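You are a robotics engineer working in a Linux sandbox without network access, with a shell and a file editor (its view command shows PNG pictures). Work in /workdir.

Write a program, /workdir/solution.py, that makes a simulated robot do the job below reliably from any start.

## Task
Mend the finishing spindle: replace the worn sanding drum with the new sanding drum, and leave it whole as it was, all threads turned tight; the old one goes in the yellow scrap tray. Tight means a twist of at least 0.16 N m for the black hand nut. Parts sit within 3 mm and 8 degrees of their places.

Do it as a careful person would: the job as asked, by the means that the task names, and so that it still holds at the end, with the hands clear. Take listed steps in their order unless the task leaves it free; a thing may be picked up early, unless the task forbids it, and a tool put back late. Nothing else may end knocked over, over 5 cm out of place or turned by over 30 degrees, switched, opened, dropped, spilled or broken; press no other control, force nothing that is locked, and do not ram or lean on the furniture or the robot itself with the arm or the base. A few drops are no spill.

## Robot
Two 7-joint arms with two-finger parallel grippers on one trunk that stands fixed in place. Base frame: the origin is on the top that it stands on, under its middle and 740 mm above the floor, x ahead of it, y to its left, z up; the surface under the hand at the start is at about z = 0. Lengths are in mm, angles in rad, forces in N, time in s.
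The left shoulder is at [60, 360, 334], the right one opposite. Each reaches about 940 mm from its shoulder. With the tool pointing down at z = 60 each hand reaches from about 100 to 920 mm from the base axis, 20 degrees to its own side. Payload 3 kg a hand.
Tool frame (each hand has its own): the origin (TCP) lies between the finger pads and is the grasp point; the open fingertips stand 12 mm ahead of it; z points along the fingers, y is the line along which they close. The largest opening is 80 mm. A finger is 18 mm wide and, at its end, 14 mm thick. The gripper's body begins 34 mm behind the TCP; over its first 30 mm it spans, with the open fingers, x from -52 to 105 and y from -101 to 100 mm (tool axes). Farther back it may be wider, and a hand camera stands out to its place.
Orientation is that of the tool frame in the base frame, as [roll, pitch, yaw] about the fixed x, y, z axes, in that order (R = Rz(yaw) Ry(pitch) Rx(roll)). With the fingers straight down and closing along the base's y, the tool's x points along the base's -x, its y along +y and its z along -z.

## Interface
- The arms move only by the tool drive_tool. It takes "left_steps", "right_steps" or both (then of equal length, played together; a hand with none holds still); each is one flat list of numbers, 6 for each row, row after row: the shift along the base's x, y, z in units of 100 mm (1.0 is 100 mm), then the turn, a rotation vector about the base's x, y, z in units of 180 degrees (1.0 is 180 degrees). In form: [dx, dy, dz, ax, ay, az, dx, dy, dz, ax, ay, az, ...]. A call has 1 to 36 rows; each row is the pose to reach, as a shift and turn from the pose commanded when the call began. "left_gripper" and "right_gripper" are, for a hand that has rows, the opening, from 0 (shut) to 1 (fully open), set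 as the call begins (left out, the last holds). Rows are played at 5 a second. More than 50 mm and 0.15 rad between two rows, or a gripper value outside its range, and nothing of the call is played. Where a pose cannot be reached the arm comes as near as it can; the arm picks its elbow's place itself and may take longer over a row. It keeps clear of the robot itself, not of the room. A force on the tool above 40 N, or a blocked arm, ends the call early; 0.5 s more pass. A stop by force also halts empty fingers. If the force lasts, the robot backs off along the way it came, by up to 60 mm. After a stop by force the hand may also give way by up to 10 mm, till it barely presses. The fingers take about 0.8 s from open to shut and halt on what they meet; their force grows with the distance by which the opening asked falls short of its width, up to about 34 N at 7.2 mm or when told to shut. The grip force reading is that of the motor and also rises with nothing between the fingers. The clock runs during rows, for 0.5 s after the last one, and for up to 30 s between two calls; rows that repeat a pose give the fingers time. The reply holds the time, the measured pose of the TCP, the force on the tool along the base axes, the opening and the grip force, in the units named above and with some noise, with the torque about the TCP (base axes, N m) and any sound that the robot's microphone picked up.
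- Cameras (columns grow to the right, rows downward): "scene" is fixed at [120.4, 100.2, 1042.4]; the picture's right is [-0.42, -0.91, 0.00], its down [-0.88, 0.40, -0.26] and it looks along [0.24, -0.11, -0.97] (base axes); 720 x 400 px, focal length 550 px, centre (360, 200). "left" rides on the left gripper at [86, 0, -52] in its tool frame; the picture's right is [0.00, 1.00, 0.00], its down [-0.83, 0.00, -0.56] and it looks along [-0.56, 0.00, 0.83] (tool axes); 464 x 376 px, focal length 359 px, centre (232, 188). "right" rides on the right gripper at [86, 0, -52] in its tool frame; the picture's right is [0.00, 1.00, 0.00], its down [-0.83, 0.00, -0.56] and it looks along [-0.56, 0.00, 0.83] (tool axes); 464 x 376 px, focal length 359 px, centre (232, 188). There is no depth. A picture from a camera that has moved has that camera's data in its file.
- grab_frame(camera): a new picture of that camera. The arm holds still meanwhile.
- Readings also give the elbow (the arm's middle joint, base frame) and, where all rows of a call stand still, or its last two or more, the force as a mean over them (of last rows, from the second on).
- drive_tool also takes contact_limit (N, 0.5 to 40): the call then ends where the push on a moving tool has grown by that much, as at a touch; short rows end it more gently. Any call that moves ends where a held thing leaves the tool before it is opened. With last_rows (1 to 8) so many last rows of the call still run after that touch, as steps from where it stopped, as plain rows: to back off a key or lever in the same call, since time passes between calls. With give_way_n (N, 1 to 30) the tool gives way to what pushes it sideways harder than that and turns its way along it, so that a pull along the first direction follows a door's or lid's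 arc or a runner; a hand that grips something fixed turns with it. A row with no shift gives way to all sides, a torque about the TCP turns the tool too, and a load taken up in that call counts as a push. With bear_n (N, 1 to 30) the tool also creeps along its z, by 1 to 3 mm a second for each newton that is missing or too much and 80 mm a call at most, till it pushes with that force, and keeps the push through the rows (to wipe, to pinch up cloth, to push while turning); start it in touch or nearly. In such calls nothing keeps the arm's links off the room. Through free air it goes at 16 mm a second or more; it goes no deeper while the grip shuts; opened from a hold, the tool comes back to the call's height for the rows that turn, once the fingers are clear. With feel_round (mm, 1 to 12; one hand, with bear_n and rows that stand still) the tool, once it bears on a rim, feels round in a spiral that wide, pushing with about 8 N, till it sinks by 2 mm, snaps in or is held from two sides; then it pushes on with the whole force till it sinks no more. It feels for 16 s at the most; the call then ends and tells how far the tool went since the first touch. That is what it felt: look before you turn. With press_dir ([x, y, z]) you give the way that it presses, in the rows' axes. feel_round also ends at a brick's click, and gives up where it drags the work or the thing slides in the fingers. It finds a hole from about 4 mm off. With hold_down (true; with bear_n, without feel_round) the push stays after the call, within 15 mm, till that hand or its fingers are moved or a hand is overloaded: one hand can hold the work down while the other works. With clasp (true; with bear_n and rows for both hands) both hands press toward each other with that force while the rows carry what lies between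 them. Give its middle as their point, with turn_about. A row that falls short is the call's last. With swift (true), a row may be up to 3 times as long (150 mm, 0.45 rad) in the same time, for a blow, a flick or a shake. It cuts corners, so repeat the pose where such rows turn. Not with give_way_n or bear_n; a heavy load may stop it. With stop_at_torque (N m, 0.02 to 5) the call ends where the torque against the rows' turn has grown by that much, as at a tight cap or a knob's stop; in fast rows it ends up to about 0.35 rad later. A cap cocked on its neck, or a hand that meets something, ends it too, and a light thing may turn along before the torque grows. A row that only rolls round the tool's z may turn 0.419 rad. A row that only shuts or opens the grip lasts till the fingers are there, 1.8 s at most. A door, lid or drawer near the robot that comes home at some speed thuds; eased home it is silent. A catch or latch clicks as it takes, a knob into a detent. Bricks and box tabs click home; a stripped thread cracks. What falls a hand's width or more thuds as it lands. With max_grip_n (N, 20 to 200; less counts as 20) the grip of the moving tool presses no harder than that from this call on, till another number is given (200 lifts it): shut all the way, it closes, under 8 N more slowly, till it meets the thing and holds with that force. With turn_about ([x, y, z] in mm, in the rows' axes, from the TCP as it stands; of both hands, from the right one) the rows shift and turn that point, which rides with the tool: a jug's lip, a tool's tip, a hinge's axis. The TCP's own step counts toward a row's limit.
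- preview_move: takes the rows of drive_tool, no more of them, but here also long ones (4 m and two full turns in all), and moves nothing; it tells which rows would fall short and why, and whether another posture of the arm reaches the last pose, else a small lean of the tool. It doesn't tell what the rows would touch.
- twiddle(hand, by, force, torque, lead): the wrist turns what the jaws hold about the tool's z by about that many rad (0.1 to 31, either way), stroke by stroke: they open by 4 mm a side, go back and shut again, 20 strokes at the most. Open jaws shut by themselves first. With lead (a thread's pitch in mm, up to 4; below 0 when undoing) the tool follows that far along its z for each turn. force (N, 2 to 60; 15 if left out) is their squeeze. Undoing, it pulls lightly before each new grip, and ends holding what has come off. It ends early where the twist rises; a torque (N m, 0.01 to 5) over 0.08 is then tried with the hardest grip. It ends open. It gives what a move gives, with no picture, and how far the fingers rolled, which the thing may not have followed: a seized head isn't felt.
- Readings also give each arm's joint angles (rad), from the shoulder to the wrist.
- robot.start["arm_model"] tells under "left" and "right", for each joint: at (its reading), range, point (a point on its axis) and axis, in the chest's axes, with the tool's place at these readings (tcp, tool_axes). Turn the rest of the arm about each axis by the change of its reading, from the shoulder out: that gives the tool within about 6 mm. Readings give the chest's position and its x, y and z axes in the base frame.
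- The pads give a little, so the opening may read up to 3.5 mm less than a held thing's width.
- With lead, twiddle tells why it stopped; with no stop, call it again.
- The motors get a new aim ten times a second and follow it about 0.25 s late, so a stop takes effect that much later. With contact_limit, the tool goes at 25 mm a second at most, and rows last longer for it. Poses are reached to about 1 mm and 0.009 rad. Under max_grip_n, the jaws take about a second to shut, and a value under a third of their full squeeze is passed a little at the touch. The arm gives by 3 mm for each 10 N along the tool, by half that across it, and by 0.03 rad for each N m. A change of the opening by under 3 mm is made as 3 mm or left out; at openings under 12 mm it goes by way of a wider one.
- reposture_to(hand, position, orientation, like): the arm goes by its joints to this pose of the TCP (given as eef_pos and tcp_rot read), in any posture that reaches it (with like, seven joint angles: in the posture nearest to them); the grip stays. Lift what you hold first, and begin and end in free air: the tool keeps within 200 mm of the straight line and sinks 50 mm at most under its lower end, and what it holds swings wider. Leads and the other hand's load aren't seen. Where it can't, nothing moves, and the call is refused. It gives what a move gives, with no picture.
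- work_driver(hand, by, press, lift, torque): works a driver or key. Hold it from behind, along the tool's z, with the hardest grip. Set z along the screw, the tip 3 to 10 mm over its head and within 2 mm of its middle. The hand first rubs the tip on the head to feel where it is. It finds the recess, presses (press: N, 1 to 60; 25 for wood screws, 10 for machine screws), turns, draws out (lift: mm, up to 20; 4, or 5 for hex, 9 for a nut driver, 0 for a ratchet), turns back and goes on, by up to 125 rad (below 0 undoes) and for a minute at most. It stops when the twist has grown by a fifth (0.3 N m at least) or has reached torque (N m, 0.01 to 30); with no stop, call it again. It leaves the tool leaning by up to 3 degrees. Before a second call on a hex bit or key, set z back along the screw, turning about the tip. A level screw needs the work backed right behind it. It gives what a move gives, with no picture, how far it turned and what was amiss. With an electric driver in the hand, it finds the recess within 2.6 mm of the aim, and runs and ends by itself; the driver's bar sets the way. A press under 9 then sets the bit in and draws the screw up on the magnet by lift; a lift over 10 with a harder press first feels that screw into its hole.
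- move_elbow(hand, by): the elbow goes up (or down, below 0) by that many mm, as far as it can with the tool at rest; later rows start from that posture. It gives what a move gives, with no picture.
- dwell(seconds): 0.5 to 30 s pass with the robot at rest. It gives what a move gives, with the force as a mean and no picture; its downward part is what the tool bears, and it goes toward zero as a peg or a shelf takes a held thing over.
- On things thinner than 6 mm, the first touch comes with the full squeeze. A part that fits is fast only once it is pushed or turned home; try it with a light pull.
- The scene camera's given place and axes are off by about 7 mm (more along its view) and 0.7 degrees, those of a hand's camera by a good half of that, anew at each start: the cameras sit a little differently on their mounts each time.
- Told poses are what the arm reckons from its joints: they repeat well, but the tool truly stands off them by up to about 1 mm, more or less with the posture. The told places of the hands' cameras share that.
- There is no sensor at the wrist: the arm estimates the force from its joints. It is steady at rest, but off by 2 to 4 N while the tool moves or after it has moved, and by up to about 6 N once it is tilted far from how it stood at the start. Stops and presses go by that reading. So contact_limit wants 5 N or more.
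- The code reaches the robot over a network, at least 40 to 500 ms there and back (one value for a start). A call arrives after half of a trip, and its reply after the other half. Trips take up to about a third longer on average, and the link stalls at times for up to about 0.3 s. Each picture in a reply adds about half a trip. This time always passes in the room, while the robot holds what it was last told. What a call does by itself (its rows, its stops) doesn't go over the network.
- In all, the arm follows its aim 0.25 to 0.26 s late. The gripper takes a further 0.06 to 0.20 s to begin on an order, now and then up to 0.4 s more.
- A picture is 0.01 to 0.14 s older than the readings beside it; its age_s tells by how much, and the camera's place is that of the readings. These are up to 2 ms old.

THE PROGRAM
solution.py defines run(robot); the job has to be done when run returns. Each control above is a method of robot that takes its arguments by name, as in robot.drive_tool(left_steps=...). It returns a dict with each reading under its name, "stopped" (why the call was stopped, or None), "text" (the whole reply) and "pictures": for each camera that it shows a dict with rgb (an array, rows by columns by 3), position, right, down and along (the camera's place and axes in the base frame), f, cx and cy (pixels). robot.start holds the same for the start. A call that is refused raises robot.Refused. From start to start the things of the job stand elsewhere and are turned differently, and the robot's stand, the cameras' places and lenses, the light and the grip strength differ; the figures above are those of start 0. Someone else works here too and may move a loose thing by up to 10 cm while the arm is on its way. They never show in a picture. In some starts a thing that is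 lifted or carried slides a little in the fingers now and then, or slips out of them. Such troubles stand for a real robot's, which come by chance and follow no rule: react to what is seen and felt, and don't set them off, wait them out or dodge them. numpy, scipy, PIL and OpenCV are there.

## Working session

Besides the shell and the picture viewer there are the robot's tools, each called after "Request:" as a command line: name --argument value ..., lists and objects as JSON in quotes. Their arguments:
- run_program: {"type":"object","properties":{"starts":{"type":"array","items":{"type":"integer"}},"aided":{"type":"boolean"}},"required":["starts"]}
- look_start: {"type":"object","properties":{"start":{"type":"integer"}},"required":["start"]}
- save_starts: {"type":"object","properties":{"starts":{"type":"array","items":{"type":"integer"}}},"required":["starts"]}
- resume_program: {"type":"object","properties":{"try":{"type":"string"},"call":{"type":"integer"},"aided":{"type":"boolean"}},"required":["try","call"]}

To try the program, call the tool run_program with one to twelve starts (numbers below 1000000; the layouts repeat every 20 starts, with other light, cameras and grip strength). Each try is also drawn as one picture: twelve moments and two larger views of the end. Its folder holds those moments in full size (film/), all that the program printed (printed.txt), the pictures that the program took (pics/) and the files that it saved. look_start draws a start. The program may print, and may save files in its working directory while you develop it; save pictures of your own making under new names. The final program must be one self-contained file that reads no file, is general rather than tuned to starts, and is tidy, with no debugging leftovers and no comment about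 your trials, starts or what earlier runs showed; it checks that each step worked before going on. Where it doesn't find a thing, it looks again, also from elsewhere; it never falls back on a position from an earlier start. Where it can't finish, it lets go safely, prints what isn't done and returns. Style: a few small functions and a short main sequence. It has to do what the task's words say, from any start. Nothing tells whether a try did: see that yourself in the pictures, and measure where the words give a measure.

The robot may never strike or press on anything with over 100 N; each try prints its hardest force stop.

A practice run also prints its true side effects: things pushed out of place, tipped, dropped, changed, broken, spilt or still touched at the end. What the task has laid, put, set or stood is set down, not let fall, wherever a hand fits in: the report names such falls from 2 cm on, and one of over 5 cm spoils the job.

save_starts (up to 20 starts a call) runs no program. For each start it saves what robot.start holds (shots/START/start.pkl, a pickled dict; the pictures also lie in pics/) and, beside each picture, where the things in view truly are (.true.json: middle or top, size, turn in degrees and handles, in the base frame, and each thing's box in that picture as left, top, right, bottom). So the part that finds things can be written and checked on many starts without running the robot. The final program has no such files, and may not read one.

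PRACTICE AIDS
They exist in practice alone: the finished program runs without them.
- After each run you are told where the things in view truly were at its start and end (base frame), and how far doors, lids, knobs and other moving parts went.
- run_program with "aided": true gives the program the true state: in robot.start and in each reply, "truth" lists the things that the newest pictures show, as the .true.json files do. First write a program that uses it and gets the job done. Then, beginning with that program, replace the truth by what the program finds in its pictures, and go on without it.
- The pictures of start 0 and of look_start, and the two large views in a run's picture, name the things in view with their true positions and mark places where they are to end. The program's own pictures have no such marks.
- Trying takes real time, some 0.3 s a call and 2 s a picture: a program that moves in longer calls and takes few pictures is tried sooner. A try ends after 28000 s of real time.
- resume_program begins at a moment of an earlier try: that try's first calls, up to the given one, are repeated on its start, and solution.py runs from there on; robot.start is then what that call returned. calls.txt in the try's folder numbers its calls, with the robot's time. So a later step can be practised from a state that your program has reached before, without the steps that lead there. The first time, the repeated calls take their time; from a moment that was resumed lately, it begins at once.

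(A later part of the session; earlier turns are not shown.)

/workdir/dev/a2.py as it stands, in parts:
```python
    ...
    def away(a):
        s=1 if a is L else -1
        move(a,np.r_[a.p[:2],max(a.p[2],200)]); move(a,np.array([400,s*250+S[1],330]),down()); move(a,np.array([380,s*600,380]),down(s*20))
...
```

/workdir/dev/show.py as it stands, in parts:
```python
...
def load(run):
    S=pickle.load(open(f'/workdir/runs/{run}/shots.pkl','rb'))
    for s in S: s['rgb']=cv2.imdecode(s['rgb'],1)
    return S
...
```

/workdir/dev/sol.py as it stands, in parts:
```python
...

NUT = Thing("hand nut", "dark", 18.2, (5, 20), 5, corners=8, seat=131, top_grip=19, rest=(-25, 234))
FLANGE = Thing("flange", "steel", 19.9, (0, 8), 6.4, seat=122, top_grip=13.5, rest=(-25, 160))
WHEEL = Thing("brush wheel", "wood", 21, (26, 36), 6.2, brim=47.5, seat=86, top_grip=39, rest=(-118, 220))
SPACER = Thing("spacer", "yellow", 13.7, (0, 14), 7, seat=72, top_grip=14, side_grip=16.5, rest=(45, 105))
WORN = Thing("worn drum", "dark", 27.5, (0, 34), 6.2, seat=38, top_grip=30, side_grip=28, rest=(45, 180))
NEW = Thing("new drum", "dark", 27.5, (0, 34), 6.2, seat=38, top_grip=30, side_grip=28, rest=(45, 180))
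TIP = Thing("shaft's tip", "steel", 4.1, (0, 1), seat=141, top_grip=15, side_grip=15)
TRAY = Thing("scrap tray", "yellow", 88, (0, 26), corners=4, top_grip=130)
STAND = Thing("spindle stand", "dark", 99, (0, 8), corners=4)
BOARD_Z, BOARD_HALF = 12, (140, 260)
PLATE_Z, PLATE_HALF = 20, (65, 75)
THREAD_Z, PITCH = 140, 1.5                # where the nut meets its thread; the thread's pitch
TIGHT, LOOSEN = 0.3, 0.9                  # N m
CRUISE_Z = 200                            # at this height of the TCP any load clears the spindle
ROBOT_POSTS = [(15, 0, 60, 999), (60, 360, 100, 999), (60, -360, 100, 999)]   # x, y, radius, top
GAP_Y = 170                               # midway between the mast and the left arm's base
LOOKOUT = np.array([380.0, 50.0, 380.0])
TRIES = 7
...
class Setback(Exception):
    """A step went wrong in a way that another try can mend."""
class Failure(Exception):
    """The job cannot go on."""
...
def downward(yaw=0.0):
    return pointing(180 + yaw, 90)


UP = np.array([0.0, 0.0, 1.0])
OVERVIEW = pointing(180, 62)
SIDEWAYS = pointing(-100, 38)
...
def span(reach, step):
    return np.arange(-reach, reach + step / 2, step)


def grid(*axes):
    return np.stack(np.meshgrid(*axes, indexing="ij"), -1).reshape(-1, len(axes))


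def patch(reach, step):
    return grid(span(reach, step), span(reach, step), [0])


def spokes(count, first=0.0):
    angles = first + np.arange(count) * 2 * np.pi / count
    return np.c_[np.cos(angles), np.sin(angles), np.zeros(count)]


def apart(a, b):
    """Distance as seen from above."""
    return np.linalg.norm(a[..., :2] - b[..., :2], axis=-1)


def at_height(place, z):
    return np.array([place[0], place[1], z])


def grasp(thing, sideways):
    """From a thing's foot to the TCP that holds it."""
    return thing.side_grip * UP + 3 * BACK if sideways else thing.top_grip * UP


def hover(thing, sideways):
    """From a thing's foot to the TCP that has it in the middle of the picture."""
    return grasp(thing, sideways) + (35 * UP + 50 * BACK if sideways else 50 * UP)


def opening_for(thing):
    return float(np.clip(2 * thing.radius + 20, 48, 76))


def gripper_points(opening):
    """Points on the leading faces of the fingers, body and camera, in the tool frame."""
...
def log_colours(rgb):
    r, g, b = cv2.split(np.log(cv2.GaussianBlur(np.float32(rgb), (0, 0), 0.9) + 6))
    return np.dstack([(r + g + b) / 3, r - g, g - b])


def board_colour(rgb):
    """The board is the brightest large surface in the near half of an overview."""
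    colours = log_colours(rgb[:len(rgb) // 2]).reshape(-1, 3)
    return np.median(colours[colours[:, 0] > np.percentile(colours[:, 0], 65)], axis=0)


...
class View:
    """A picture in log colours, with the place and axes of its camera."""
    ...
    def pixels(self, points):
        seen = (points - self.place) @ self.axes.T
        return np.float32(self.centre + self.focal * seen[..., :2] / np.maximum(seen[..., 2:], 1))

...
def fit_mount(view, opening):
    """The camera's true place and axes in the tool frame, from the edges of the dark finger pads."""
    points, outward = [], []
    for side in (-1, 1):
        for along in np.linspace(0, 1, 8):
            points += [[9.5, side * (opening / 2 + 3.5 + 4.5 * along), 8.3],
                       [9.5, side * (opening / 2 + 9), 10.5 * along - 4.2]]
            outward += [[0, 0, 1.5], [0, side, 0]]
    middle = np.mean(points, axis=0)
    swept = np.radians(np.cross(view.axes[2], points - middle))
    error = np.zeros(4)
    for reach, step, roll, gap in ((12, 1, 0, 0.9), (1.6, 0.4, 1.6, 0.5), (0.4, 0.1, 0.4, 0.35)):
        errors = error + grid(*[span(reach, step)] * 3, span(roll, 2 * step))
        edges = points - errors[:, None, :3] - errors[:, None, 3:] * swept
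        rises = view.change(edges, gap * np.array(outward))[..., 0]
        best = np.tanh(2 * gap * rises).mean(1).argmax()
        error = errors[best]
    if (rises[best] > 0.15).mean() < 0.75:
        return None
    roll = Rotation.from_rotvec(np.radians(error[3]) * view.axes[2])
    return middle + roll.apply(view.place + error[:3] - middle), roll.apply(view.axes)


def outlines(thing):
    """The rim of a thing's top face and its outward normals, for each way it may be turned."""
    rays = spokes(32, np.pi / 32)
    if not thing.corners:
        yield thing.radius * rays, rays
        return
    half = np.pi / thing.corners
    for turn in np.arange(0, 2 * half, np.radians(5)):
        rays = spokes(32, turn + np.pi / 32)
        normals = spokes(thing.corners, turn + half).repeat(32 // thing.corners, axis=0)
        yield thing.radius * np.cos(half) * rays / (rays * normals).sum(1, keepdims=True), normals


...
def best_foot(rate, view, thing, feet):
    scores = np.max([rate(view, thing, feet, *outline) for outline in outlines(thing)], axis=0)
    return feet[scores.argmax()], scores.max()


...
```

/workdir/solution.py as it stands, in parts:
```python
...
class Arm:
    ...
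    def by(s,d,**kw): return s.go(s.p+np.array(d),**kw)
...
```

```bash
cd /workdir; python - <<'EOF'
s=open('dev/sol.py').read()
s=s.replace('"dark", 18.2, (5, 20)','"dark", 18, (5, 20)').replace('"steel", 19.9','"steel", 20')
s=s.replace('[[9.5, side * (opening / 2 + 3.5 + 4.5 * along), 8.3],','[[9, side * (opening / 2 + 3.5 + 4.5 * along), 9],').replace('[9.5, side * (opening / 2 + 9), 10.5 * along - 4.2]]','[9, side * (opening / 2 + 9), 10.5 * along - 3.5]]')
s=s.replace('''    rays = spokes(32, np.pi / 32)
    if not thing.corners:
        yield thing.radius * rays, rays
        return
''','''    if not thing.corners:
        yield thing.radius * spokes(32), spokes(32)
        return
''')
s+='''

# ---------------------------------------------------------------- a hand and its camera

class Hand:
    def __init__(self, robot, name):
        self.robot, self.name, self.load, self.tint = robot, name, None, 0.0
        self.read(robot.start)
        picture, model = robot.start["pictures"][name], robot.start["arm_model"][name]
        self.mount = ((picture["position"] - self.place) @ self.turn,
                      np.array([picture["right"], picture["down"], picture["along"]]) @ self.turn)
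        self.optics = picture["f"], np.array([picture["cx"], picture["cy"]]) - 0.5
        self.shoulder = np.array(model["point"][0])
        self.roll_sense = np.sign(np.dot(model["axis"][6], model["tool_axes"][2]))
        self.roll_middle = np.mean(model["range"][6])

    def read(self, reply):
        self.place = np.array(reply[f"{self.name}_eef_pos"], float)
        self.turn = Rotation.from_euler("xyz", reply[f"{self.name}_tcp_rot"]).as_matrix()
        self.opening, self.squeeze = reply[f"{self.name}_grip_width"], reply[f"{self.name}_grip_force"]
        self.roll = reply[f"{self.name}_joint angles"][6]
        return reply.get("stopped")

    def holds(self, part):
        return self.squeeze > 8 and -7 < self.opening - 2 * part.radius < 3

    def drive(self, rows, **options):
        return self.read(self.robot.drive_tool(**{f"{self.name}_steps": np.ravel(rows).tolist()}, **options))

    def grip(self, opening):
        self.load = None
        self.drive(np.zeros(6), **{f"{self.name}_gripper": opening / 80}, max_grip_n=30)

    def twiddle(self, by, torque):
        lead = float(np.copysign(PITCH, by))
        return self.read(self.robot.twiddle(hand=self.name, by=by, force=20, torque=torque, lead=lead)) or ""

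    def swing_and_roll(self, turn):
        """Split a change of orientation so that the wrist rolls the way its joint has room for."""
        swing = Rotation.align_vectors([turn[:, 2]], [self.turn[:, 2]])[0]
        rest = (swing.as_matrix() @ self.turn).T @ turn
        rolls = np.arctan2(rest[1, 0], rest[0, 0]) + np.array([0, -2, 2]) * np.pi
        roll = min(rolls, key=lambda roll: abs(self.roll + self.roll_sense * roll - self.roll_middle))
        return swing.as_rotvec(), roll * self.turn[:, 2]

    def go(self, place, turn, step=35, **options):
        """One straight move; tells why it was stopped, if it was."""
        shift, (swing, roll) = place - self.place, self.swing_and_roll(turn)
        count = int(min(34, max(np.linalg.norm(shift) / step, np.linalg.norm([swing, roll]) / 0.14))) + 1
        shares = np.minimum(np.arange(1, count + 2) / count, 1)[:, None]
        turns = Rotation.from_rotvec(shares * swing) * Rotation.from_rotvec(shares * roll)
        stopped = self.drive(np.c_[shares * shift / 100, turns.as_rotvec() / np.pi], **options)
        if self.load and not self.holds(self.load):
            self.load = None
            raise Setback("it slipped out of the fingers")
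        return stopped

    def move(self, place, turn, within=3.0, **options):
        for _ in range(2):
            stopped = self.go(place, turn, **options)
            if stopped:
                raise Setback(f"the {self.name} hand met something")
            if np.linalg.norm(self.place - place) < within:
                return
        if np.linalg.norm(self.place - place) > 8:
            raise Failure(f"the {self.name} hand cannot reach {place.round()}")

    def rise(self, step=35):
        if self.place[2] < CRUISE_Z - 3:
            self.move(at_height(self.place, CRUISE_Z), self.turn, step=step)

    def travel(self, place, turn):
        """Up, across and down, unless the hand is all but there."""
        if apart(place, self.place) > 20 or np.abs(turn - self.turn).max() > 0.1:
            self.rise()
            if place[2] < CRUISE_Z:
                self.move(at_height(place, CRUISE_Z), turn)
        self.move(place, turn, within=0.5)

    def lower(self, z, force):
        """Lower the load till it bears on something; tells how far above z the TCP then is."""
        for _ in range(8):
            before = self.place[2]
            if not self.go(at_height(self.place, z - 14), self.turn, step=4, contact_limit=force):
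                break
            if self.place[2] < z + 2 or before - self.place[2] < 1:
                break
        return self.place[2] - z

    def withdraw(self):
        """Leave the bench to the other hand."""
        side = np.sign(self.shoulder[1])
        if side * self.place[1] < 500:
            self.travel(np.array([400, side * 300, 350]), downward())
            self.move(np.array([380, side * 600, 380]), downward(side * 20))

    def picture(self):
        return self.robot.grab_frame(camera=self.name)["pictures"][self.name]["rgb"]

    def look(self):
        """A view in the base frame, with the fingers blanked out."""
        view = View(log_colours(self.picture()) - self.tint, *self.optics,
                    self.place + self.turn @ self.mount[0], self.mount[1] @ self.turn.T)
        tips = self.place + grid([9], [2.5 - self.opening / 2, self.opening / 2 - 2.5], [10.5]) @ self.turn.T
        (u0, v0), (u1, v1) = view.pixels(tips).astype(int).clip(0)
        view.image[v0:, :u0] = view.image[v1:, u1:] = np.nan
        return view

    def calibrate(self):
        """Learn how the camera sits and how it renders the board, from a few overviews."""
        self.grip(60)
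        pictures = []
        for shift in grid([0, -50], [50, 0, -50], [0]):
            self.travel(LOOKOUT + shift, OVERVIEW)
            pictures.append(self.picture())
            brightest = View(log_colours(np.max(pictures, axis=0)), *self.optics, *self.mount)
            mount = len(pictures) >= 3 and fit_mount(brightest, self.opening)
            if mount:
                self.mount, self.tint = mount, np.median([board_colour(rgb) for rgb in pictures], axis=0)
                return
        raise Failure(f"the {self.name} camera does not see its own fingers")


# ---------------------------------------------------------------- what is where

class Bench:
    def __init__(self):
        self.axis = None
        self.feet = {}

    def on_shaft(self, thing):
        return thing in self.feet and self.feet[thing][2] > PLATE_Z

    def set_axis(self, place):
        self.axis = at_height(place, 0)
        for thing in filter(self.on_shaft, self.feet):
            self.feet[thing] = at_height(place, self.feet[thing][2])

    def note(self, thing, foot):
        self.feet[thing] = foot
        if self.on_shaft(thing):
            self.set_axis(foot)

    def grounded(self, places):
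        """These places let down onto plate, board or table; things lean where the board ends."""
        off = np.abs(places[..., :2] - self.axis[:2])
        z = BOARD_Z * np.clip(1 - (off - BOARD_HALF).max(-1) / 35, 0, 1)
        return places * [1, 1, 0] + np.where((off < PLATE_HALF).all(-1), PLATE_Z, z)[..., None] * UP

    def landing(self, part, place):
        """Where a part comes to lie if it is let go above this place."""
        if apart(place, self.axis) < 10:
            return at_height(self.axis, THREAD_Z if part is NUT else part.seat)
        return self.grounded(place)

    def room(self, points, *ignored):
        """For each point, its distance from the robot and from all things but the ignored."""
        posts = np.array(ROBOT_POSTS + [(*foot[:2], max(thing.radius, thing.brim), foot[2] + thing.wall[1])
                                        for thing, foot in self.feet.items() if thing not in ignored])
        return np.maximum(apart(points[:, None], posts) - posts[:, 2], points[:, 2:] - posts[:, 3]).min(1)

    def hand_room(self, part, foot, turn):
        points = foot + grasp(part, turn is SIDEWAYS) + gripper_points(opening_for(part)) @ turn.T
        in_tray = apart(foot, self.feet[TRAY]) < 30
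        return self.room(points, part, TRAY if in_tray else None).min()

    def rest(self, part):
        """The free place on the board nearest to where this part is meant to wait."""
        wish = self.axis + (*part.rest, 0)
        if part is WHEEL:
            wish[1] = np.clip(GAP_Y, self.axis[1], wish[1])
        feet = self.grounded(wish + patch(60, 15))
        feet = feet[(feet[:, 2] == BOARD_Z) & (self.room(feet, part) > max(part.radius, part.brim) + 5)]
        for foot in sorted(feet, key=lambda foot: apart(foot, wish)):
            if self.hand_room(part, foot, SIDEWAYS if part.side_grip else downward()) > 0:
                return foot
        raise Failure(f"there is no room to put the {part.name} down")

    def where(self, part):
        if self.on_shaft(part):
            return "spindle" if self.feet[part][2] == part.seat else "shaft"
        if part not in self.feet:
            return "unknown"
        if apart(self.feet[part], self.feet[TRAY]) < 45:
            return "tray"
        return "rest" if apart(self.feet[part], self.rest(part)) < 20 else "astray"


# ---------------------------------------------------------------- finding things

def search(hand, bench, thing, near):
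    """Find a thing from high above: first over this place, then further afield."""
    for shift in grid([0, -80], [0, -150, 150], [0]):
        lookout = at_height(np.clip(near + shift, (260, -250, 0), (450, 300, 0)), LOOKOUT[2])
        hand.travel(lookout, OVERVIEW)
        step = max(4, thing.radius / 10)
        feet = at_height(lookout, BOARD_Z) + grid(span(240, step), span(280, step), [0])
        if thing is not STAND:
            feet = bench.grounded(feet[feet[:, 0] < bench.axis[0] + BOARD_HALF[0] + 10])
            feet = feet[bench.room(feet, thing, TRAY) > thing.radius - 10]
        foot = locate(hand.look(), thing, feet, 0.6)
        if foot is not None:
            return foot
    raise Failure(f"the {thing.name} is nowhere to be seen")


def survey(hand, bench):
    bench.set_axis(search(hand, bench, STAND, LOOKOUT))
    for thing in (WORN, SPACER, WHEEL, FLANGE, TIP, NUT):
        bench.note(thing, at_height(bench.axis, thing.seat))
    for thing in (TRAY, NEW):
        bench.note(thing, search(hand, bench, thing, bench.axis + (-40, -120, 0)))


def stance(hand, bench, part, foot, sideways):
    """The orientation in which the hand has room to hold a part that stands at this foot."""
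    if sideways:
        return SIDEWAYS
    reach = foot - hand.shoulder
    yaws = [yaw for yaw in span(180, 10) if abs(yaw - np.degrees(np.arctan2(reach[1], reach[0]))) < 100]
    rooms = {yaw: min(bench.hand_room(part, foot, downward(yaw)), 10) for yaw in yaws}
    yaw = max(yaws, key=lambda yaw: rooms[yaw] - abs(yaw) / 25)
    if rooms[yaw] < -8:
        raise Failure(f"there is no room for the hand at the {part.name}")
    return downward(yaw)


def sight(hand, bench, thing, sideways=False):
    """Measure a thing's place from close by. False if it had gone and had to be searched for."""
    foot = bench.feet[thing]
    hand.travel(foot + hover(thing, sideways), stance(hand, bench, thing, foot, sideways))
    seen = locate(hand.look(), thing, foot + patch(16, 2), 0.45)
    if seen is not None and apart(seen, foot) < 15:
        bench.note(thing, seen)
        return True
    if bench.on_shaft(thing):
        stand = search(hand, bench, STAND, foot)
        if apart(stand, bench.axis) > 12:
            bench.set_axis(stand)
            return False
    bench.note(thing, search(hand, bench, thing, foot))
    return False


def sight_spindle(hand, bench, sideways):
    """Measure the spindle's axis by the topmost part on it, or by the bare shaft."""
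    parts = [part for part in (NUT, FLANGE, WHEEL, SPACER, NEW) if bench.on_shaft(part)]
    if not sight(hand, bench, parts[0] if parts else TIP, sideways):
        raise Setback("the spindle was not where it had been")


# ---------------------------------------------------------------- handling parts

def unscrew(hand):
    if not any("come off" in hand.twiddle(-20, LOOSEN) for _ in range(6)):
        raise Setback("it did not come off its thread")


def screw_tight(hand, bench):
    hand.load = None
    tight = any("twist" in hand.twiddle(20, TIGHT) for _ in range(5))
    foot_z = hand.place[2] - NUT.top_grip
    home = tight and abs(foot_z - NUT.seat) < 4.5
    bench.note(NUT, at_height(bench.axis, NUT.seat if home else max(foot_z, NUT.seat + 1)))


def pick_up(hand, bench, part, sideways):
    hand.grip(opening_for(part))
    if not sight(hand, bench, part, sideways):
        raise Setback("it was not where it had been")
    foot = bench.feet[part]
    place, turn = foot + grasp(part, sideways), stance(hand, bench, part, foot, sideways)
    hand.travel(foot + hover(part, sideways), turn)
    hand.move(place, turn, within=0.5, step=8, contact_limit=8)
    hand.grip(0)
    if not hand.holds(part):
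        raise Setback("the fingers missed it")
    if part is NUT and bench.on_shaft(NUT):
        unscrew(hand)
    hand.load, hand.sideways = part, sideways
    del bench.feet[part]
    hand.rise(step=12)


def set_down(hand, bench, foot):
    part, sideways = hand.load, hand.sideways
    place = foot + grasp(part, sideways)
    hand.travel(place + 25 * UP, stance(hand, bench, part, foot, sideways))
    if not -13 < hand.lower(place[2], 6) < 16:
        raise Setback("it did not come to stand where it should")
    hand.grip(opening_for(part) - 8)
    bench.note(part, foot)
    sight(hand, bench, part, sideways)


def slide_on(hand, bench):
    part, sideways = hand.load, hand.sideways
    foot = bench.landing(part, bench.axis)
    place = foot + grasp(part, sideways)
    hand.travel(at_height(place, CRUISE_Z), SIDEWAYS if sideways else downward())
    if not -4 < hand.lower(place[2], 7 if part is NUT else 10) < 12:
        raise Setback("it did not go down onto its seat")
    bench.note(part, foot)
    if part is NUT:
        screw_tight(hand, bench)
    hand.grip(opening_for(part))
    sight(hand, bench, part, sideways)


def scrap(hand, bench):
    sight(hand, bench, TRAY)
    set_down(hand, bench, bench.feet[TRAY] + 4 * UP)
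    sight(hand, bench, TRAY)


def hop(hand, bench, part, goal):
    """One pick and place toward the goal. A grip from the side leads only from or to the rest."""
    origin = bench.where(part)
    if origin == "shaft" or part.side_grip and origin != "rest" and "spindle" in (origin, goal):
        goal = "rest"
    sideways = bool(part.side_grip) and "spindle" in (origin, goal)
    if goal == "spindle":
        hand.grip(opening_for(part))
        sight_spindle(hand, bench, sideways)
    pick_up(hand, bench, part, sideways)
    if goal == "spindle":
        slide_on(hand, bench)
    elif goal == "tray":
        scrap(hand, bench)
    else:
        set_down(hand, bench, bench.rest(part))


def recover(hand, bench, part):
    """After a setback: put down what is still held, and rise with an open hand."""
    if hand.load:
        with suppress(Setback):
            hand.rise(step=12)
            set_down(hand, bench, bench.rest(part))
    if part not in bench.feet:
        bench.note(part, bench.landing(part, hand.place))
    if hand.load:
        raise Failure(f"the {part.name} could not be put down")
    hand.grip(opening_for(part))
    hand.rise()


def bring(hand, bench, part, goal):
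    """Move a part till it is seen at its goal: "rest", "tray" or "spindle"."""
    for _ in range(TRIES):
        if bench.where(part) == goal:
            return
        try:
            hop(hand, bench, part, goal)
        except Setback as setback:
            print(f"{part.name}: {setback}; trying again")
            recover(hand, bench, part)
    if bench.where(part) != goal:
        raise Failure(f"the {part.name} did not get to the {goal}")


def let_go(hand):
    """Lower what is held onto whatever is below, open the hand and take it away."""
    if hand.load:
        with suppress(Setback):
            hand.lower(hand.load.top_grip, 6)
    hand.grip(80)
    hand.withdraw()


# ---------------------------------------------------------------- the job

def mend(left, right, bench):
    left.withdraw()
    right.calibrate()
    survey(right, bench)
    for part in (NUT, FLANGE, WHEEL):
        bring(right, bench, part, "rest")
    right.withdraw()
    left.calibrate()
    for part, goal in ((SPACER, "rest"), (WORN, "tray"), (NEW, "spindle"), (SPACER, "spindle")):
        bring(left, bench, part, goal)
    left.withdraw()
    for part in (WHEEL, FLANGE, NUT):
        bring(right, bench, part, "spindle")
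    right.grip(80)
    for thing in (TRAY, WORN):
        sight(right, bench, thing)
    bring(right, bench, WORN, "tray")


def run(robot):
    left, right, bench = Hand(robot, "left"), Hand(robot, "right"), Bench()
    try:
        mend(left, right, bench)
        print("The new drum is fitted, the nut is tight and the worn drum is in the scrap tray.")
    except (Failure, Setback, robot.Refused) as trouble:
        missing = [part.name for part in (NEW, SPACER, WHEEL, FLANGE, NUT) if not bench.on_shaft(part)]
        print(f"The spindle is not mended: {trouble}. Not on the spindle: {', '.join(missing)}.")
    for hand in (left, right):
        with suppress(Failure, Setback, robot.Refused):
            let_go(hand)
'''
open('dev/sol.py','w').write(s)
EOF
cat > dev/wrap.py <<'EOF'


# ================= development wrapper
import pickle, traceback
_run, _locate, _fit, _print = run, locate, fit_mount, print
LOG, SHOTS = [], []
NAMES={'hand nut':'black hand nut','flange':'steel flange','brush wheel':'polishing brush wheel','spacer':'brass spacer','worn drum':'worn sanding drum','new drum':'new sanding drum','scrap tray':'yellow scrap tray',"shaft's tip":'spindle stand','spindle stand':'spindle stand'}
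np.set_printoptions(precision=1,suppress=True,linewidth=200)
def print(*a): LOG.append('PRINT '+' '.join(map(str,a))); _print(*a)
def locate(view,thing,feet,least):
    _,sc=best_foot(likeness,view,thing,feet) if len(feet)<2000 or DEEP else (0,-1)
    f=_locate(view,thing,feet,least); s=SHOTS[-1]
    t=[t for t in s['truth'] or [] if t['name']==NAMES[thing.name]]
    e=None if f is None or not t else f[:2]-t[0]['centre'][:2]
    s.update(tag='near' if len(feet)<400 else 'search',part=thing.name,found=f,score=sc,vplace=view.place,vaxes=view.axes,mid=feet.mean(0))
    LOG.append(f"  SEE #{len(SHOTS)-1} {s['tag']} {thing.name} like {sc:.2f} at {f} err {e} true {(t[0]['centre'],t[0]['tilt']) if t else None}")
    return f
DEEP=True
def fit_mount(view,opening):
    m=_fit(view,opening); LOG.append(f"  CAL {None if m is None else m[0]-view.place}"); return m
class Spy:
    def __init__(s,r): s.r=r; s.start=r.start; s.Refused=r.Refused; s.last={'left':r.start,'right':r.start}; s.n=0
    def __getattr__(s,name):
        def call(**kw):
            if HOOK: HOOK(s,name,kw)
            r=getattr(s.r,name)(**kw); s.n+=1
            h=kw.get('hand') or kw.get('camera') or ('left' if 'left_steps' in kw else 'right')
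            if name=='grab_frame':
                l=s.last[h]; c=dict(r['pictures'][h]); c.update(tag='cal',part=None,arm=h,p=np.array(l[h+'_eef_pos']),R=Rotation.from_euler('xyz',l[h+'_tcp_rot']).as_matrix(),w=l[h+'_grip_width'],truth=r.get('truth'),call=s.n)
                c['rgb']=cv2.imencode('.png',c['rgb'])[1]; SHOTS.append(c)
            else:
                s.last[h]=r
                ex=[l for l in r['text'].split('\n') if not l.startswith(('left_','right_','chest','time','left joints','right joints')) and 'changed by as much' not in l]
                LOG.append(f"{s.n} t={r['time']} {h} {name[:5]} p={r[h+'_eef_pos']} w={r[h+'_grip_width']} gf={r[h+'_grip_force']} F={r[h+'_wrist_force']} q7={r[h+'_joint angles'][6]} {'lim' if 'contact_limit' in kw else ''} {str(ex)[:260] if ex else ''}")
            return r
        return call
HOOK=None
def run(robot):
    try: _run(Spy(robot))
    except Exception: _print(traceback.format_exc()[-900:])
    finally:
        open('log.txt','w').write('\n'.join(LOG)+'\n'); pickle.dump(SHOTS,open('shots.pkl','wb'))
EOF
cat dev/sol.py dev/wrap.py > solution.py; wc -l dev/sol.py
python - <<'EOF'
import sys,pickle; sys.path.insert(0,'/workdir/dev')
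from sol import *
import scipy; print(scipy.__version__)
np.set_printoptions(precision=2,suppress=True,linewidth=200)
class R: start=pickle.load(open('/workdir/shots/0/start.pkl','rb'))
H={n:Hand(R,n) for n in('left','right')}
h=H['left']; print(h.mount,h.optics,h.shoulder,h.roll_sense,h.roll_middle,h.swing_and_roll(SIDEWAYS),h.swing_and_roll(h.turn),h.swing_and_roll(downward()))
for S,N in (((370,60),(296,-122)),((370,160),(296,-22)),((270,10),(147,-179)),((320,160),(183,-25)),((320,-40),(184,-216)),((370,-40),(248,-217))):
    b=Bench(); b.set_axis(np.array(S+(0,),float))
    for t in (WORN,SPACER,WHEEL,FLANGE,TIP,NUT): b.note(t,at_height(b.axis,t.seat))
    b.note(TRAY,b.axis+(55,-175,12)); b.note(NEW,b.grounded(np.array(N+(0,),float)))
    out=[]
    def st(h,p,f,side):
        T=stance(H[h],b,p,f,side); return f"{round(np.degrees(np.arctan2(-T[1,0],-T[0,0])))}/{b.hand_room(p,f,T):.0f}"
    for h,p,g,side in (('right',NUT,'rest',0),('right',FLANGE,'rest',0),('right',WHEEL,'rest',0),('left',SPACER,'rest',1),('left',WORN,'rest',1),('left',WORN,'tray',0),('left',NEW,'rest',0),('left',NEW,'s',1),('left',SPACER,'s',1),('right',WHEEL,'s',0),('right',FLANGE,'s',0),('right',NUT,'s',0)):
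        a=st(h,p,b.feet[p],side); del b.feet[p]
        f=b.rest(p) if g=='rest' else b.feet[TRAY]+4*UP if g=='tray' else at_height(b.axis,p.seat)
        out.append(f"{p.name[:5]} {a}>{st(h,p,f,side)}{(f-b.axis)[:2].round() if g=='rest' else ''}"); b.note(p,f); assert b.where(p)[0]==g[0]
    print(S,out)
EOF
```

```text
642 dev/sol.py
1.16.1
(array([ 87.2 ,   0.83, -53.4 ]), array([[ 0.  ,  1.  , -0.  ],
       [-0.83, -0.  , -0.56],
       [-0.56,  0.  ,  0.83]])) (358.9, array([231.5, 187.5])) [ 60. 360.   0.] -1.0 -0.7854000000000001 (array([-0.89,  0.16, -0.  ]), array([0. , 0. , 1.4])) (array([0., 0., 0.]), array([-0., -0., -0.])) (array([ 0., -0., -0.]), array([0., 0., 0.]))
(370, 60) ['hand  0/9>0/84[-25. 234.]', 'flang 0/2>0/12[-25. 160.]', 'brush 0/18>0/57[-118.  110.]', 'space 80/2>80/12[ 45. 105.]', 'worn  80/-2>80/12[ 45. 180.]', 'worn  0/11>0/40', 'new d 0/36>0/11[ 45. 180.]', 'new d 80/12>80/-2', 'space 80/12>80/2', 'brush 0/57>0/18', 'flang 0/12>0/2', 'hand  0/84>0/9']
(370, 160) ['hand  0/9>0/78[-25. 234.]', 'flang 0/2>0/12[-25. 160.]', 'brush 0/18>0/39[-118.   10.]', 'space 80/2>80/12[ 45. 105.]', 'worn  80/-2>80/12[ 45. 180.]', 'worn  0/11>0/40', 'new d 0/36>0/11[ 45. 180.]', 'new d 80/12>80/-2', 'space 80/12>80/2', 'brush 0/39>0/18', 'flang 0/12>0/2', 'hand  0/78>0/9']
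(270, 10) ['hand  0/9>0/27[-25. 234.]', 'flang 0/2>0/12[-25. 160.]', 'brush 0/18>0/14[-118.  160.]', 'space 80/2>80/12[ 45. 105.]', 'worn  80/-2>80/12[ 45. 180.]', 'worn  0/11>0/43', 'new d 10/14>0/11[ 45. 180.]', 'new d 80/12>80/-2', 'space 80/12>80/2', 'brush 0/14>0/18', 'flang 0/12>0/2', 'hand  0/27>0/9']
(320, 160) ['hand  0/9>0/28[-25. 234.]', 'flang 0/2>0/12[-25. 160.]', 'brush 0/18>0/39[-118.   10.]', 'space 80/2>80/12[ 45. 105.]', 'worn  80/-2>80/12[ 45. 180.]', 'worn  0/11>0/57', 'new d 20/18>0/11[ 45. 180.]', 'new d 80/12>80/-2', 'space 80/12>80/2', 'brush 0/39>0/18', 'flang 0/12>0/2', 'hand  0/28>0/9']
(320, -40) ['hand  0/9>0/87[-25. 234.]', 'flang 0/2>0/12[-25. 160.]', 'brush 0/18>0/50[-118.  210.]', 'space 80/2>80/12[ 45. 105.]', 'worn  80/-2>80/12[ 45. 180.]', 'worn  0/11>0/56', 'new d 0/11>0/11[ 45. 180.]', 'new d 80/12>80/-2', 'space 80/12>80/2', 'brush 0/50>0/18', 'flang 0/12>0/2', 'hand  0/87>0/9']
(370, -40) ['hand  0/9>0/87[-25. 234.]', 'flang 0/2>0/12[-25. 160.]', 'brush 0/18>0/53[-118.  210.]', 'space 80/2>80/12[ 45. 105.]', 'worn  80/-2>80/12[ 45. 180.]', 'worn  0/11>0/42', 'new d 0/44>0/11[ 45. 180.]', 'new d 80/12>80/-2', 'space 80/12>80/2', 'brush 0/53>0/18', 'flang 0/12>0/2', 'hand  0/87>0/9']
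```

Request:
run_program --starts '[0,15]' --aided true

```text
start 0: the program ran to its end; ended at 794 s after 315 calls; force stops 0; side effects: none; picture: runs/023_start0/film.png
truly, at the start (base frame, mm): new sanding drum middle [296.0, -122.0, 29.0], turned -14.0 degrees; polishing brush wheel middle [370.0, 60.0, 104.0], turned -90.0 degrees; steel flange middle [370.0, 60.0, 126.0], turned -90.0 degrees; black hand nut middle [370.0, 60.0, 141.0], turned -90.0 degrees; scrap tray top [425.0, -115.0, 16.0], turned -90.0 degrees; spindle leaflet middle [630.0, 60.0, 133.0], turned -90.0 degrees; orange buffing cloth middle [486.0, -369.0, 15.0], its own corners [[435.0, -349.0, 1.0], [372.0, -402.0, 12.0], [586.0, -337.0, 1.0], [544.0, -268.0, 1.0]], 30% lying open; yellow scrap tray middle [425.0, -115.0, 25.0], turned -90.0 degrees; blue work t-shirt middle [482.0, 543.0, 44.0], its own corners (two of the hem, then the upper outer ends) [[388.0, 535.0, 4.0], [492.0, 562.0, 2.0], [401.0, 414.0, 12.0], [413.0, 602.0, 1.0]], the middle of its top edge [592.0, 511.0, 4.0], 12% lying open
truly, at the end (base frame, mm): new sanding drum middle [370.0, 60.0, 55.0], turned -15.0 degrees; brass spacer middle [370.0, 61.0, 79.0], turned -77.0 degrees; polishing brush wheel middle [370.0, 60.0, 104.0], turned -91.0 degrees; steel flange middle [370.0, 60.0, 126.0], turned -84.0 degrees; black hand nut middle [370.0, 60.0, 141.0], turned 78.0 degrees; worn sanding drum middle [419.0, -114.0, 33.0], turned -88.0 degrees; scrap tray top [425.0, -115.0, 16.0], turned -90.0 degrees; blue work t-shirt middle [482.0, 543.0, 44.0], its own corners (two of the hem, then the upper outer ends) [[388.0, 535.0, 4.0], [492.0, 562.0, 2.0], [401.0, 414.0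, 12.0], [413.0, 602.0, 1.0]], the middle of its top edge [592.0, 511.0, 4.0], 12% lying open; orange buffing cloth middle [486.0, -369.0, 15.0], its own corners [[435.0, -349.0, 1.0], [372.0, -402.0, 12.0], [586.0, -337.0, 1.0], [544.0, -268.0, 1.0]], 30% lying open
worn drum: it slipped out of the fingers; trying again
The new drum is fitted, the nut is tight and the worn drum is in the scrap tray.

start 15: the program ran to its end; ended at 733 s after 299 calls; force stops 0; side effects: none; picture: runs/023_start15/film.png
truly, at the start (base frame, mm): new sanding drum middle [183.0, -25.0, 29.0], turned 53.0 degrees; polishing brush wheel middle [320.0, 160.0, 104.0], turned -90.0 degrees; steel flange middle [320.0, 160.0, 126.0], turned -90.0 degrees; black hand nut middle [320.0, 160.0, 141.0], turned -90.0 degrees; worn sanding drum middle [320.0, 160.0, 55.0], turned -90.0 degrees; scrap tray top [375.0, -15.0, 16.0], turned -90.0 degrees; spindle leaflet middle [584.0, 169.0, 133.0], turned -92.0 degrees; yellow scrap tray middle [375.0, -15.0, 25.0], turned -90.0 degrees; blue work t-shirt middle [432.0, 643.0, 44.0], its own corners (two of the hem, then the upper outer ends) [[338.0, 635.0, 4.0], [443.0, 661.0, 2.0], [351.0, 514.0, 12.0], [363.0, 702.0, 1.0]], the middle of its top edge [542.0, 611.0, 4.0], 12% lying open; orange buffing cloth middle [436.0, -269.0, 15.0], its own corners [[385.0, -249.0, 1.0], [322.0, -302.0, 12.0], [536.0, -237.0, 1.0], [494.0, -168.0, 1.0]], 30% lying open; spindle stand middle [320.0, 160.0, 77.0], turned -90.0 degrees
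truly, at the end (base frame, mm): new sanding drum middle [320.0, 160.0, 55.0], turned 35.0 degrees; brass spacer middle [320.0, 160.0, 79.0], turned -77.0 degrees; polishing brush wheel middle [320.0, 160.0, 104.0], turned -89.0 degrees; steel flange middle [320.0, 160.0, 126.0], turned -91.0 degrees; black hand nut middle [295.0, 393.0, 22.0], turned 87.0 degrees; worn sanding drum middle [384.0, -15.0, 33.0], turned -89.0 degrees; scrap tray top [375.0, -15.0, 16.0], turned -90.0 degrees; orange buffing cloth middle [436.0, -269.0, 15.0], its own corners [[385.0, -249.0, 1.0], [322.0, -302.0, 12.0], [536.0, -237.0, 1.0], [494.0, -168.0, 1.0]], 30% lying open; yellow scrap tray middle [375.0, -15.0, 25.0], turned -90.0 degrees; blue work t-shirt middle [432.0, 643.0, 44.0], its own corners (two of the hem, then the upper outer ends) [[338.0, 635.0, 4.0], [443.0, 661.0, 2.0], [351.0, 514.0, 12.0], [363.0, 702.0, 1.0]], the middle of its top edge [542.0, 611.0, 4.0], 12% lying open; spindle stand middle [320.0, 160.0, 77.0], turned -90.0 degrees; spindle board middle [320.0, 160.0, 6.0], turned -90.0 degrees; spindle leaflet middle [584.0, 169.0, 133.0], turned -92.0 degrees
new drum: it slipped out of the fingers; trying again
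The spindle is not mended: the right hand cannot reach [295. 393.  81.]. Not on the spindle: hand nut.
```

```bash
cd /workdir; grep -E "SEE|CAL|PRINT|\['" runs/023_start0/log.txt | cut -c1-230
```

```text
  CAL [1.4 2.6 5.2]
  SEE #3 search spindle stand like 1.00 at [367.1  56.1  12. ] err [-2.9 -3.9] true ([370.0, 60.0, 77.0], 0)
  SEE #4 search scrap tray like 1.00 at [ 423.8 -113.7   12. ] err [-1.2  1.3] true ([425.0, -115.0, 25.0], 0)
  SEE #5 search new drum like 1.00 at [ 297.7 -121.    12. ] err [1.7 1. ] true ([296.0, -122.0, 29.0], 0)
  SEE #6 near hand nut like 1.00 at [370.4  59.8 131. ] err [ 0.4 -0.2] true ([370.0, 60.0, 141.0], 0)
31 t=103.7 right twidd p=[369.8, 59.8, 153.9] w=57.4 gf=0.0 F=[1.2, -0.1, -0.6] q7=-3.454  ['fingers rolled: -17.453', 'strokes: 6']
32 t=166.4 right twidd p=[369.8, 59.6, 156.6] w=57.5 gf=0.0 F=[0.1, -0.1, -0.4] q7=-3.496  ['fingers rolled: -12.566', 'strokes: 5']
33 t=212.5 right twidd p=[369.7, 59.7, 163.0] w=37.5 gf=20.1 F=[1.1, -0.4, -0.1] q7=-3.498  ['fingers rolled: -9.425', 'strokes: 4', 'stopped: it has come off its thread and is still held']
  SEE #7 near hand nut like 1.00 at [346.5 293.2  12. ] err [1.5 0.2] true ([345.0, 293.0, 22.0], 0)
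  SEE #8 near flange like 1.00 at [370.1  59.9 122. ] err [ 0.1 -0.1] true ([370.0, 60.0, 126.0], 0)
  SEE #9 near flange like 0.96 at [345.  220.2  12. ] err [0.  0.2] true ([345.0, 220.0, 16.0], 0)
  SEE #10 near brush wheel like 0.90 at [370.4  59.7  86. ] err [ 0.4 -0.3] true ([370.0, 60.0, 104.0], 0)
  SEE #11 near brush wheel like 1.00 at [252.  170.3  12. ] err [0.  0.3] true ([252.0, 170.0, 30.0], 0)
  CAL [-6.4  0.6  0.8]
  SEE #15 near spacer like 0.97 at [369.9  61.5  72. ] err [-0.1  1.5] true ([370.0, 60.0, 79.0], 0)
  SEE #16 near spacer like 1.00 at [414.9 165.1  12. ] err [-0.1  1.1] true ([415.0, 164.0, 19.0], 0)
  SEE #17 near worn drum like 0.73 at [370.2  61.7  38. ] err [1.2 1.7] true ([369.0, 60.0, 55.0], 0)
  SEE #18 near worn drum like 1.00 at [415.  241.1  12. ] err [0.  1.1] true ([415.0, 240.0, 29.0], 0)
  SEE #19 near worn drum like 1.00 at [416.2 239.7  12. ] err [ 1.2 -0.3] true ([415.0, 240.0, 29.0], 0)
140 t=373.4 left drive p=[416.9, 239.6, 91.2] w=9.2 gf=0.1 F=[1.4, 0.4, -0.6] q7=0.387  ['stopped in row 5 (left hand): the held thing left the tool; the commanded pose is now the measured one']
PRINT worn drum: it slipped out of the fingers; trying again
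  SEE #20 near worn drum like 1.00 at [417.4 240.3  12. ] err [1.4 0.3] true ([416.0, 240.0, 29.0], 0)
  SEE #21 near scrap tray like 0.75 at [ 419.9 -114.3   12. ] err [-5.1  0.7] true ([425.0, -115.0, 25.0], 0)
  SEE #22 near worn drum like 1.00 at [ 420.6 -113.7   16. ] err [1.6 0.3] true ([419.0, -114.0, 33.0], 0)
  SEE #23 near scrap tray like 0.79 at [ 429.5 -114.3   12. ] err [4.5 0.7] true ([425.0, -115.0, 25.0], 0)
  SEE #24 near new drum like 1.00 at [ 296.7 -121.6   12. ] err [0.7 0.4] true ([296.0, -122.0, 29.0], 0)
  SEE #25 near new drum like 1.00 at [415.4 241.3  12. ] err [1.4 0.3] true ([414.0, 241.0, 29.0], 0)
  SEE #26 near shaft's tip like 1.00 at [369.8  61.1 141. ] err [-0.2  1.1] true ([370.0, 60.0, 77.0], 0)
  SEE #27 near new drum like 1.00 at [414.5 243.1  12. ] err [0.5 2.1] true ([414.0, 241.0, 29.0], 0)
  SEE #28 near new drum like 0.80 at [369.5  61.7  38. ] err [-0.5  1.7] true ([370.0, 60.0, 55.0], 0)
  SEE #29 near new drum like 0.80 at [369.6  61.7  38. ] err [-0.4  1.7] true ([370.0, 60.0, 55.0], 0)
  SEE #30 near spacer like 1.00 at [414.8 165.3  12. ] err [-0.2  1.3] true ([415.0, 164.0, 19.0], 0)
  SEE #31 near spacer like 0.87 at [369.9  62.3  72. ] err [-0.1  2.3] true ([370.0, 60.0, 79.0], 0)
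  SEE #32 near spacer like 0.72 at [369.8  60.   72. ] err [-0.2 -0. ] true ([370.0, 60.0, 79.0], 0)
  SEE #33 near brush wheel like 1.00 at [252.4 170.2  12. ] err [0.4 0.2] true ([252.0, 170.0, 30.0], 0)
  SEE #34 near brush wheel like 0.91 at [369.9  60.1  86. ] err [-0.1  0.1] true ([370.0, 60.0, 104.0], 0)
  SEE #35 near brush wheel like 0.87 at [369.8  59.9  86. ] err [-0.2 -0.1] true ([370.0, 60.0, 104.0], 0)
  SEE #36 near flange like 0.96 at [344.9 220.2  12. ] err [-0.1  0.2] true ([345.0, 220.0, 16.0], 0)
  SEE #37 near flange like 1.00 at [370.5  60.  122. ] err [ 0.5 -0. ] true ([370.0, 60.0, 126.0], 0)
  SEE #38 near flange like 1.00 at [370.5  60.2 122. ] err [0.5 0.2] true ([370.0, 60.0, 126.0], 0)
  SEE #39 near hand nut like 1.00 at [346.3 293.3  12. ] err [1.3 0.3] true ([345.0, 293.0, 22.0], 0)
294 t=669.0 right twidd p=[369.8, 60.0, 154.6] w=55.9 gf=0.0 F=[1.2, 0.4, 1.7] q7=1.696  ['fingers rolled: 16.406', 'strokes: 6']
295 t=733.7 right twidd p=[370.2, 59.8, 150.1] w=56.6 gf=0.0 F=[1.3, 0.2, 0.3] q7=1.712  ['fingers rolled: 15.708', 'strokes: 6']
296 t=771.1 right twidd p=[370.4, 60.2, 149.9] w=55.9 gf=0.0 F=[0.4, 0.9, 0.4] q7=0.084  ['fingers rolled: 5.568', 'strokes: 4', 'stopped: the twist at the wrist rose to the torque asked for']
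  SEE #40 near hand nut like 1.00 at [370.2  60.  131. ] err [ 0.2 -0. ] true ([370.0, 60.0, 141.0], 0)
  SEE #41 near scrap tray like 0.78 at [ 429.9 -114.9   12. ] err [4.9 0.1] true ([425.0, -115.0, 25.0], 0)
  SEE #42 near worn drum like 1.00 at [ 418.9 -114.1   16. ] err [-0.1 -0.1] true ([419.0, -114.0, 33.0], 0)
PRINT The new drum is fitted, the nut is tight and the worn drum is in the scrap tray.
```

```bash
cd /workdir; grep -E "PRINT|\['|search|CAL" runs/023_start15/log.txt | cut -c1-330; echo; tail -22 runs/023_start15/log.txt | cut -c1-330; grep -n -B8 -A8 "SEE #7 " runs/023_start15/log.txt | cut -c1-200
```

```text
  CAL [  8.2  -5.6 -10.1]
  SEE #3 search spindle stand like 1.00 at [315.4 166.3  12. ] err [-4.6  6.3] true ([320.0, 160.0, 77.0], 0)
  SEE #4 search scrap tray like 0.93 at [370.7  -9.5  12. ] err [-4.3  5.5] true ([375.0, -15.0, 25.0], 0)
  SEE #5 search new drum like 1.00 at [183.6 -24.   12. ] err [0.6 1. ] true ([183.0, -25.0, 29.0], 0)
29 t=112.5 right twidd p=[319.9, 159.4, 153.0] w=57.4 gf=0.1 F=[-1.7, -0.9, 2.1] q7=-3.416  ['fingers rolled: -17.628', 'strokes: 6']
30 t=175.2 right twidd p=[320.1, 160.0, 156.4] w=57.4 gf=0.1 F=[0.3, 0.6, 3.4] q7=-3.444  ['fingers rolled: -12.566', 'strokes: 5']
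31 t=222.3 right twidd p=[319.7, 159.4, 163.4] w=37.4 gf=19.8 F=[-1.2, 0.6, 1.0] q7=-3.451  ['fingers rolled: -9.425', 'strokes: 4', 'stopped: it has come off its thread and is still held']
  CAL [ 0.7  2.3 -6.3]
189 t=518.6 left drive p=[366.0, 344.7, 81.5] w=28.0 gf=0.1 F=[-0.3, -0.2, 3.3] q7=0.262  ['stopped in row 4 (left hand): the held thing left the tool; the commanded pose is now the measured one']
PRINT new drum: it slipped out of the fingers; trying again
294 t=720.5 right drive p=[295.5, 392.9, 169.4] w=56.0 gf=0.1 F=[-1.2, 0.5, 4.3] q7=1.602  ['right hand out of reach, approached as far as the arm can: row 2 (row 2: the arm would meet the other arm; short by 29.0 mm and 0.0 rad)']
295 t=721.7 right drive p=[295.1, 392.9, 169.2] w=56.0 gf=0.0 F=[-1.2, 0.6, 4.4] q7=1.602  ['right hand out of reach, approached as far as the arm can: row 1 (row 1: the arm would meet the other arm; short by 30.0 mm and 0.0 rad)']
PRINT The spindle is not mended: the right hand cannot reach [295. 393.  81.]. Not on the spindle: hand nut.
299 t=732.3 right drive p=[376.8, -157.4, 319.5] w=80.1 gf=0.0 F=[-3.9, 0.2, 1.3] q7=1.473  ['the right upper arm leant on something, up to 90 N', 'hardest press of base, trunk or arm so far: 45 N', 'stops so far: 1', 'stopped in row 19 (right hand): the arm was blocked (upper arm on something outside); the commanded pose is now

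279 t=694.1 right drive p=[293.9, 319.8, 199.8] w=39.2 gf=30.4 F=[-1.2, 1.3, 1.2] q7=1.492  
280 t=696.2 right drive p=[320.2, 160.7, 200.3] w=39.2 gf=30.4 F=[-0.6, -0.3, 0.7] q7=1.326  
281 t=697.7 right drive p=[320.0, 160.5, 199.4] w=39.2 gf=30.3 F=[-1.2, -0.1, 3.3] q7=1.335  
282 t=702.4 right drive p=[319.4, 160.3, 136.1] w=39.2 gf=30.2 F=[0.2, 0.4, 4.6] q7=1.422 lim 
283 t=703.9 right drive p=[319.4, 160.3, 136.0] w=60.2 gf=0.0 F=[0.4, 0.6, 4.0] q7=1.421  
284 t=705.5 right drive p=[320.1, 160.0, 184.9] w=60.2 gf=0.0 F=[-1.7, 0.2, 2.8] q7=1.349  
285 t=706.9 right drive p=[319.9, 160.6, 185.8] w=60.2 gf=0.0 F=[-1.6, 0.2, 2.2] q7=1.365  
  SEE #38 near flange like 1.00 at [320.5 160.8 122. ] err [0.5 0.8] true ([320.0, 160.0, 126.0], 0)
287 t=709.0 right drive p=[319.7, 160.6, 185.8] w=56.0 gf=0.0 F=[-1.6, 0.2, 2.2] q7=1.365  
288 t=710.4 right drive p=[320.3, 161.1, 186.0] w=56.0 gf=0.0 F=[-1.7, 0.6, 1.1] q7=1.349  
289 t=711.8 right drive p=[320.4, 161.1, 184.6] w=56.0 gf=0.0 F=[-1.7, -1.2, 2.7] q7=1.347  
  SEE #39 near flange like 1.00 at [319.8 160.1 122. ] err [-0.2  0.1] true ([320.0, 160.0, 126.0], 0)
291 t=713.7 right drive p=[320.4, 161.1, 184.7] w=56.0 gf=0.0 F=[-1.6, -1.2, 2.6] q7=1.347  
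292 t=715.1 right drive p=[320.3, 160.8, 200.0] w=56.0 gf=0.1 F=[-3.1, -0.5, 2.6] q7=1.328  
293 t=718.1 right drive p=[295.5, 393.2, 200.6] w=56.0 gf=0.0 F=[-1.7, -2.3, 2.5] q7=1.494  
294 t=720.5 right drive p=[295.5, 392.9, 169.4] w=56.0 gf=0.1 F=[-1.2, 0.5, 4.3] q7=1.602  ['right hand out of reach, approached as far as the arm can: row 2 (row 2: the arm would meet the other arm; short by 29.0 mm and 0.0 rad)']
295 t=721.7 right drive p=[295.1, 392.9, 169.2] w=56.0 gf=0.0 F=[-1.2, 0.6, 4.4] q7=1.602  ['right hand out of reach, approached as far as the arm can: row 1 (row 1: the arm would meet the other arm; short by 30.0 mm and 0.0 rad)']
PRINT The spindle is not mended: the right hand cannot reach [295. 393.  81.]. Not on the spindle: hand nut.
296 t=723.2 left drive p=[379.7, 600.6, 380.3] w=80.1 gf=0.0 F=[-1.1, -0.2, 0.7] q7=-0.279  
297 t=725.2 right drive p=[295.1, 393.0, 169.2] w=80.1 gf=0.1 F=[-1.2, 0.6, 4.3] q7=1.602  
298 t=726.5 right drive p=[295.2, 393.2, 200.6] w=80.1 gf=0.1 F=[-1.2, -0.6, 3.8] q7=1.588  
299 t=732.3 right drive p=[376.8, -157.4, 319.5] w=80.1 gf=0.0 F=[-3.9, 0.2, 1.3] q7=1.473  ['the right upper arm leant on something, up to 90 N', 'hardest press of base, trunk or arm so far: 45 N', 'stops so far: 1', 'stopped in row 19 (right hand): the arm was blocked (upper arm on something outside); the commanded pose is now
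30-32 t=224.4 right drive p=[319.6, 159.5, 200.3] w=37.4 gf=26.0 F=[-2.6, -1.2, 0.3] q7=-3.487  
31-33 t=232.6 right drive p=[294.2, 394.1, 200.0] w=37.4 gf=26.6 F=[-0.4, -3.0, 1.4] q7=1.314  
32-34 t=235.3 right drive p=[294.8, 394.3, 55.4] w=37.4 gf=26.6 F=[-0.9, -0.9, 2.0] q7=1.436  
33-35 t=236.7 right drive p=[294.6, 393.9, 56.6] w=37.4 gf=26.7 F=[-0.7, 0.2, 2.0] q7=1.429  
34-36 t=239.3 right drive p=[294.6, 393.3, 30.8] w=37.4 gf=26.5 F=[-1.9, 1.4, 4.1] q7=1.422 lim 
35-37 t=240.7 right drive p=[294.6, 393.2, 30.7] w=48.3 gf=0.1 F=[-1.6, 1.5, 3.7] q7=1.422  
36-38 t=242.4 right drive p=[295.0, 394.8, 81.3] w=48.3 gf=0.0 F=[0.8, 1.1, 1.8] q7=1.426  
37-39 t=243.8 right drive p=[294.2, 394.0, 81.1] w=48.3 gf=0.0 F=[1.4, 0.5, 1.5] q7=1.429  
38:  SEE #7 near hand nut like 1.00 at [295.2 393.4  12. ] err [0.2 0.4] true ([295.0, 393.0, 22.0], 0)
39-41 t=246.0 right drive p=[294.0, 394.0, 81.1] w=60.2 gf=0.0 F=[2.2, 1.3, 1.5] q7=1.438  
40-42 t=248.1 right drive p=[294.6, 393.1, 200.2] w=60.2 gf=0.0 F=[-0.5, 0.4, 2.4] q7=1.433  
41-43 t=250.8 right drive p=[319.3, 160.0, 199.0] w=60.2 gf=0.1 F=[-0.1, 0.7, 2.5] q7=1.311  
42-44 t=252.1 right drive p=[319.1, 161.1, 186.0] w=60.2 gf=0.1 F=[0.5, -0.6, 3.3] q7=1.33  
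43-45 t=253.5 right drive p=[320.4, 159.7, 186.1] w=60.2 gf=0.0 F=[0.1, -0.1, 2.0] q7=1.326  
44-  SEE #8 near flange like 1.00 at [320.3 159.6 122. ] err [ 0.3 -0.4] true ([320.0, 160.0, 126.0], 0)
45-47 t=255.5 right drive p=[320.3, 159.8, 184.9] w=60.2 gf=0.0 F=[0.4, -0.2, 1.8] q7=1.325  
46-48 t=256.8 right drive p=[320.1, 159.3, 185.4] w=60.2 gf=0.1 F=[-1.3, 1.1, 2.6] q7=1.335  
```

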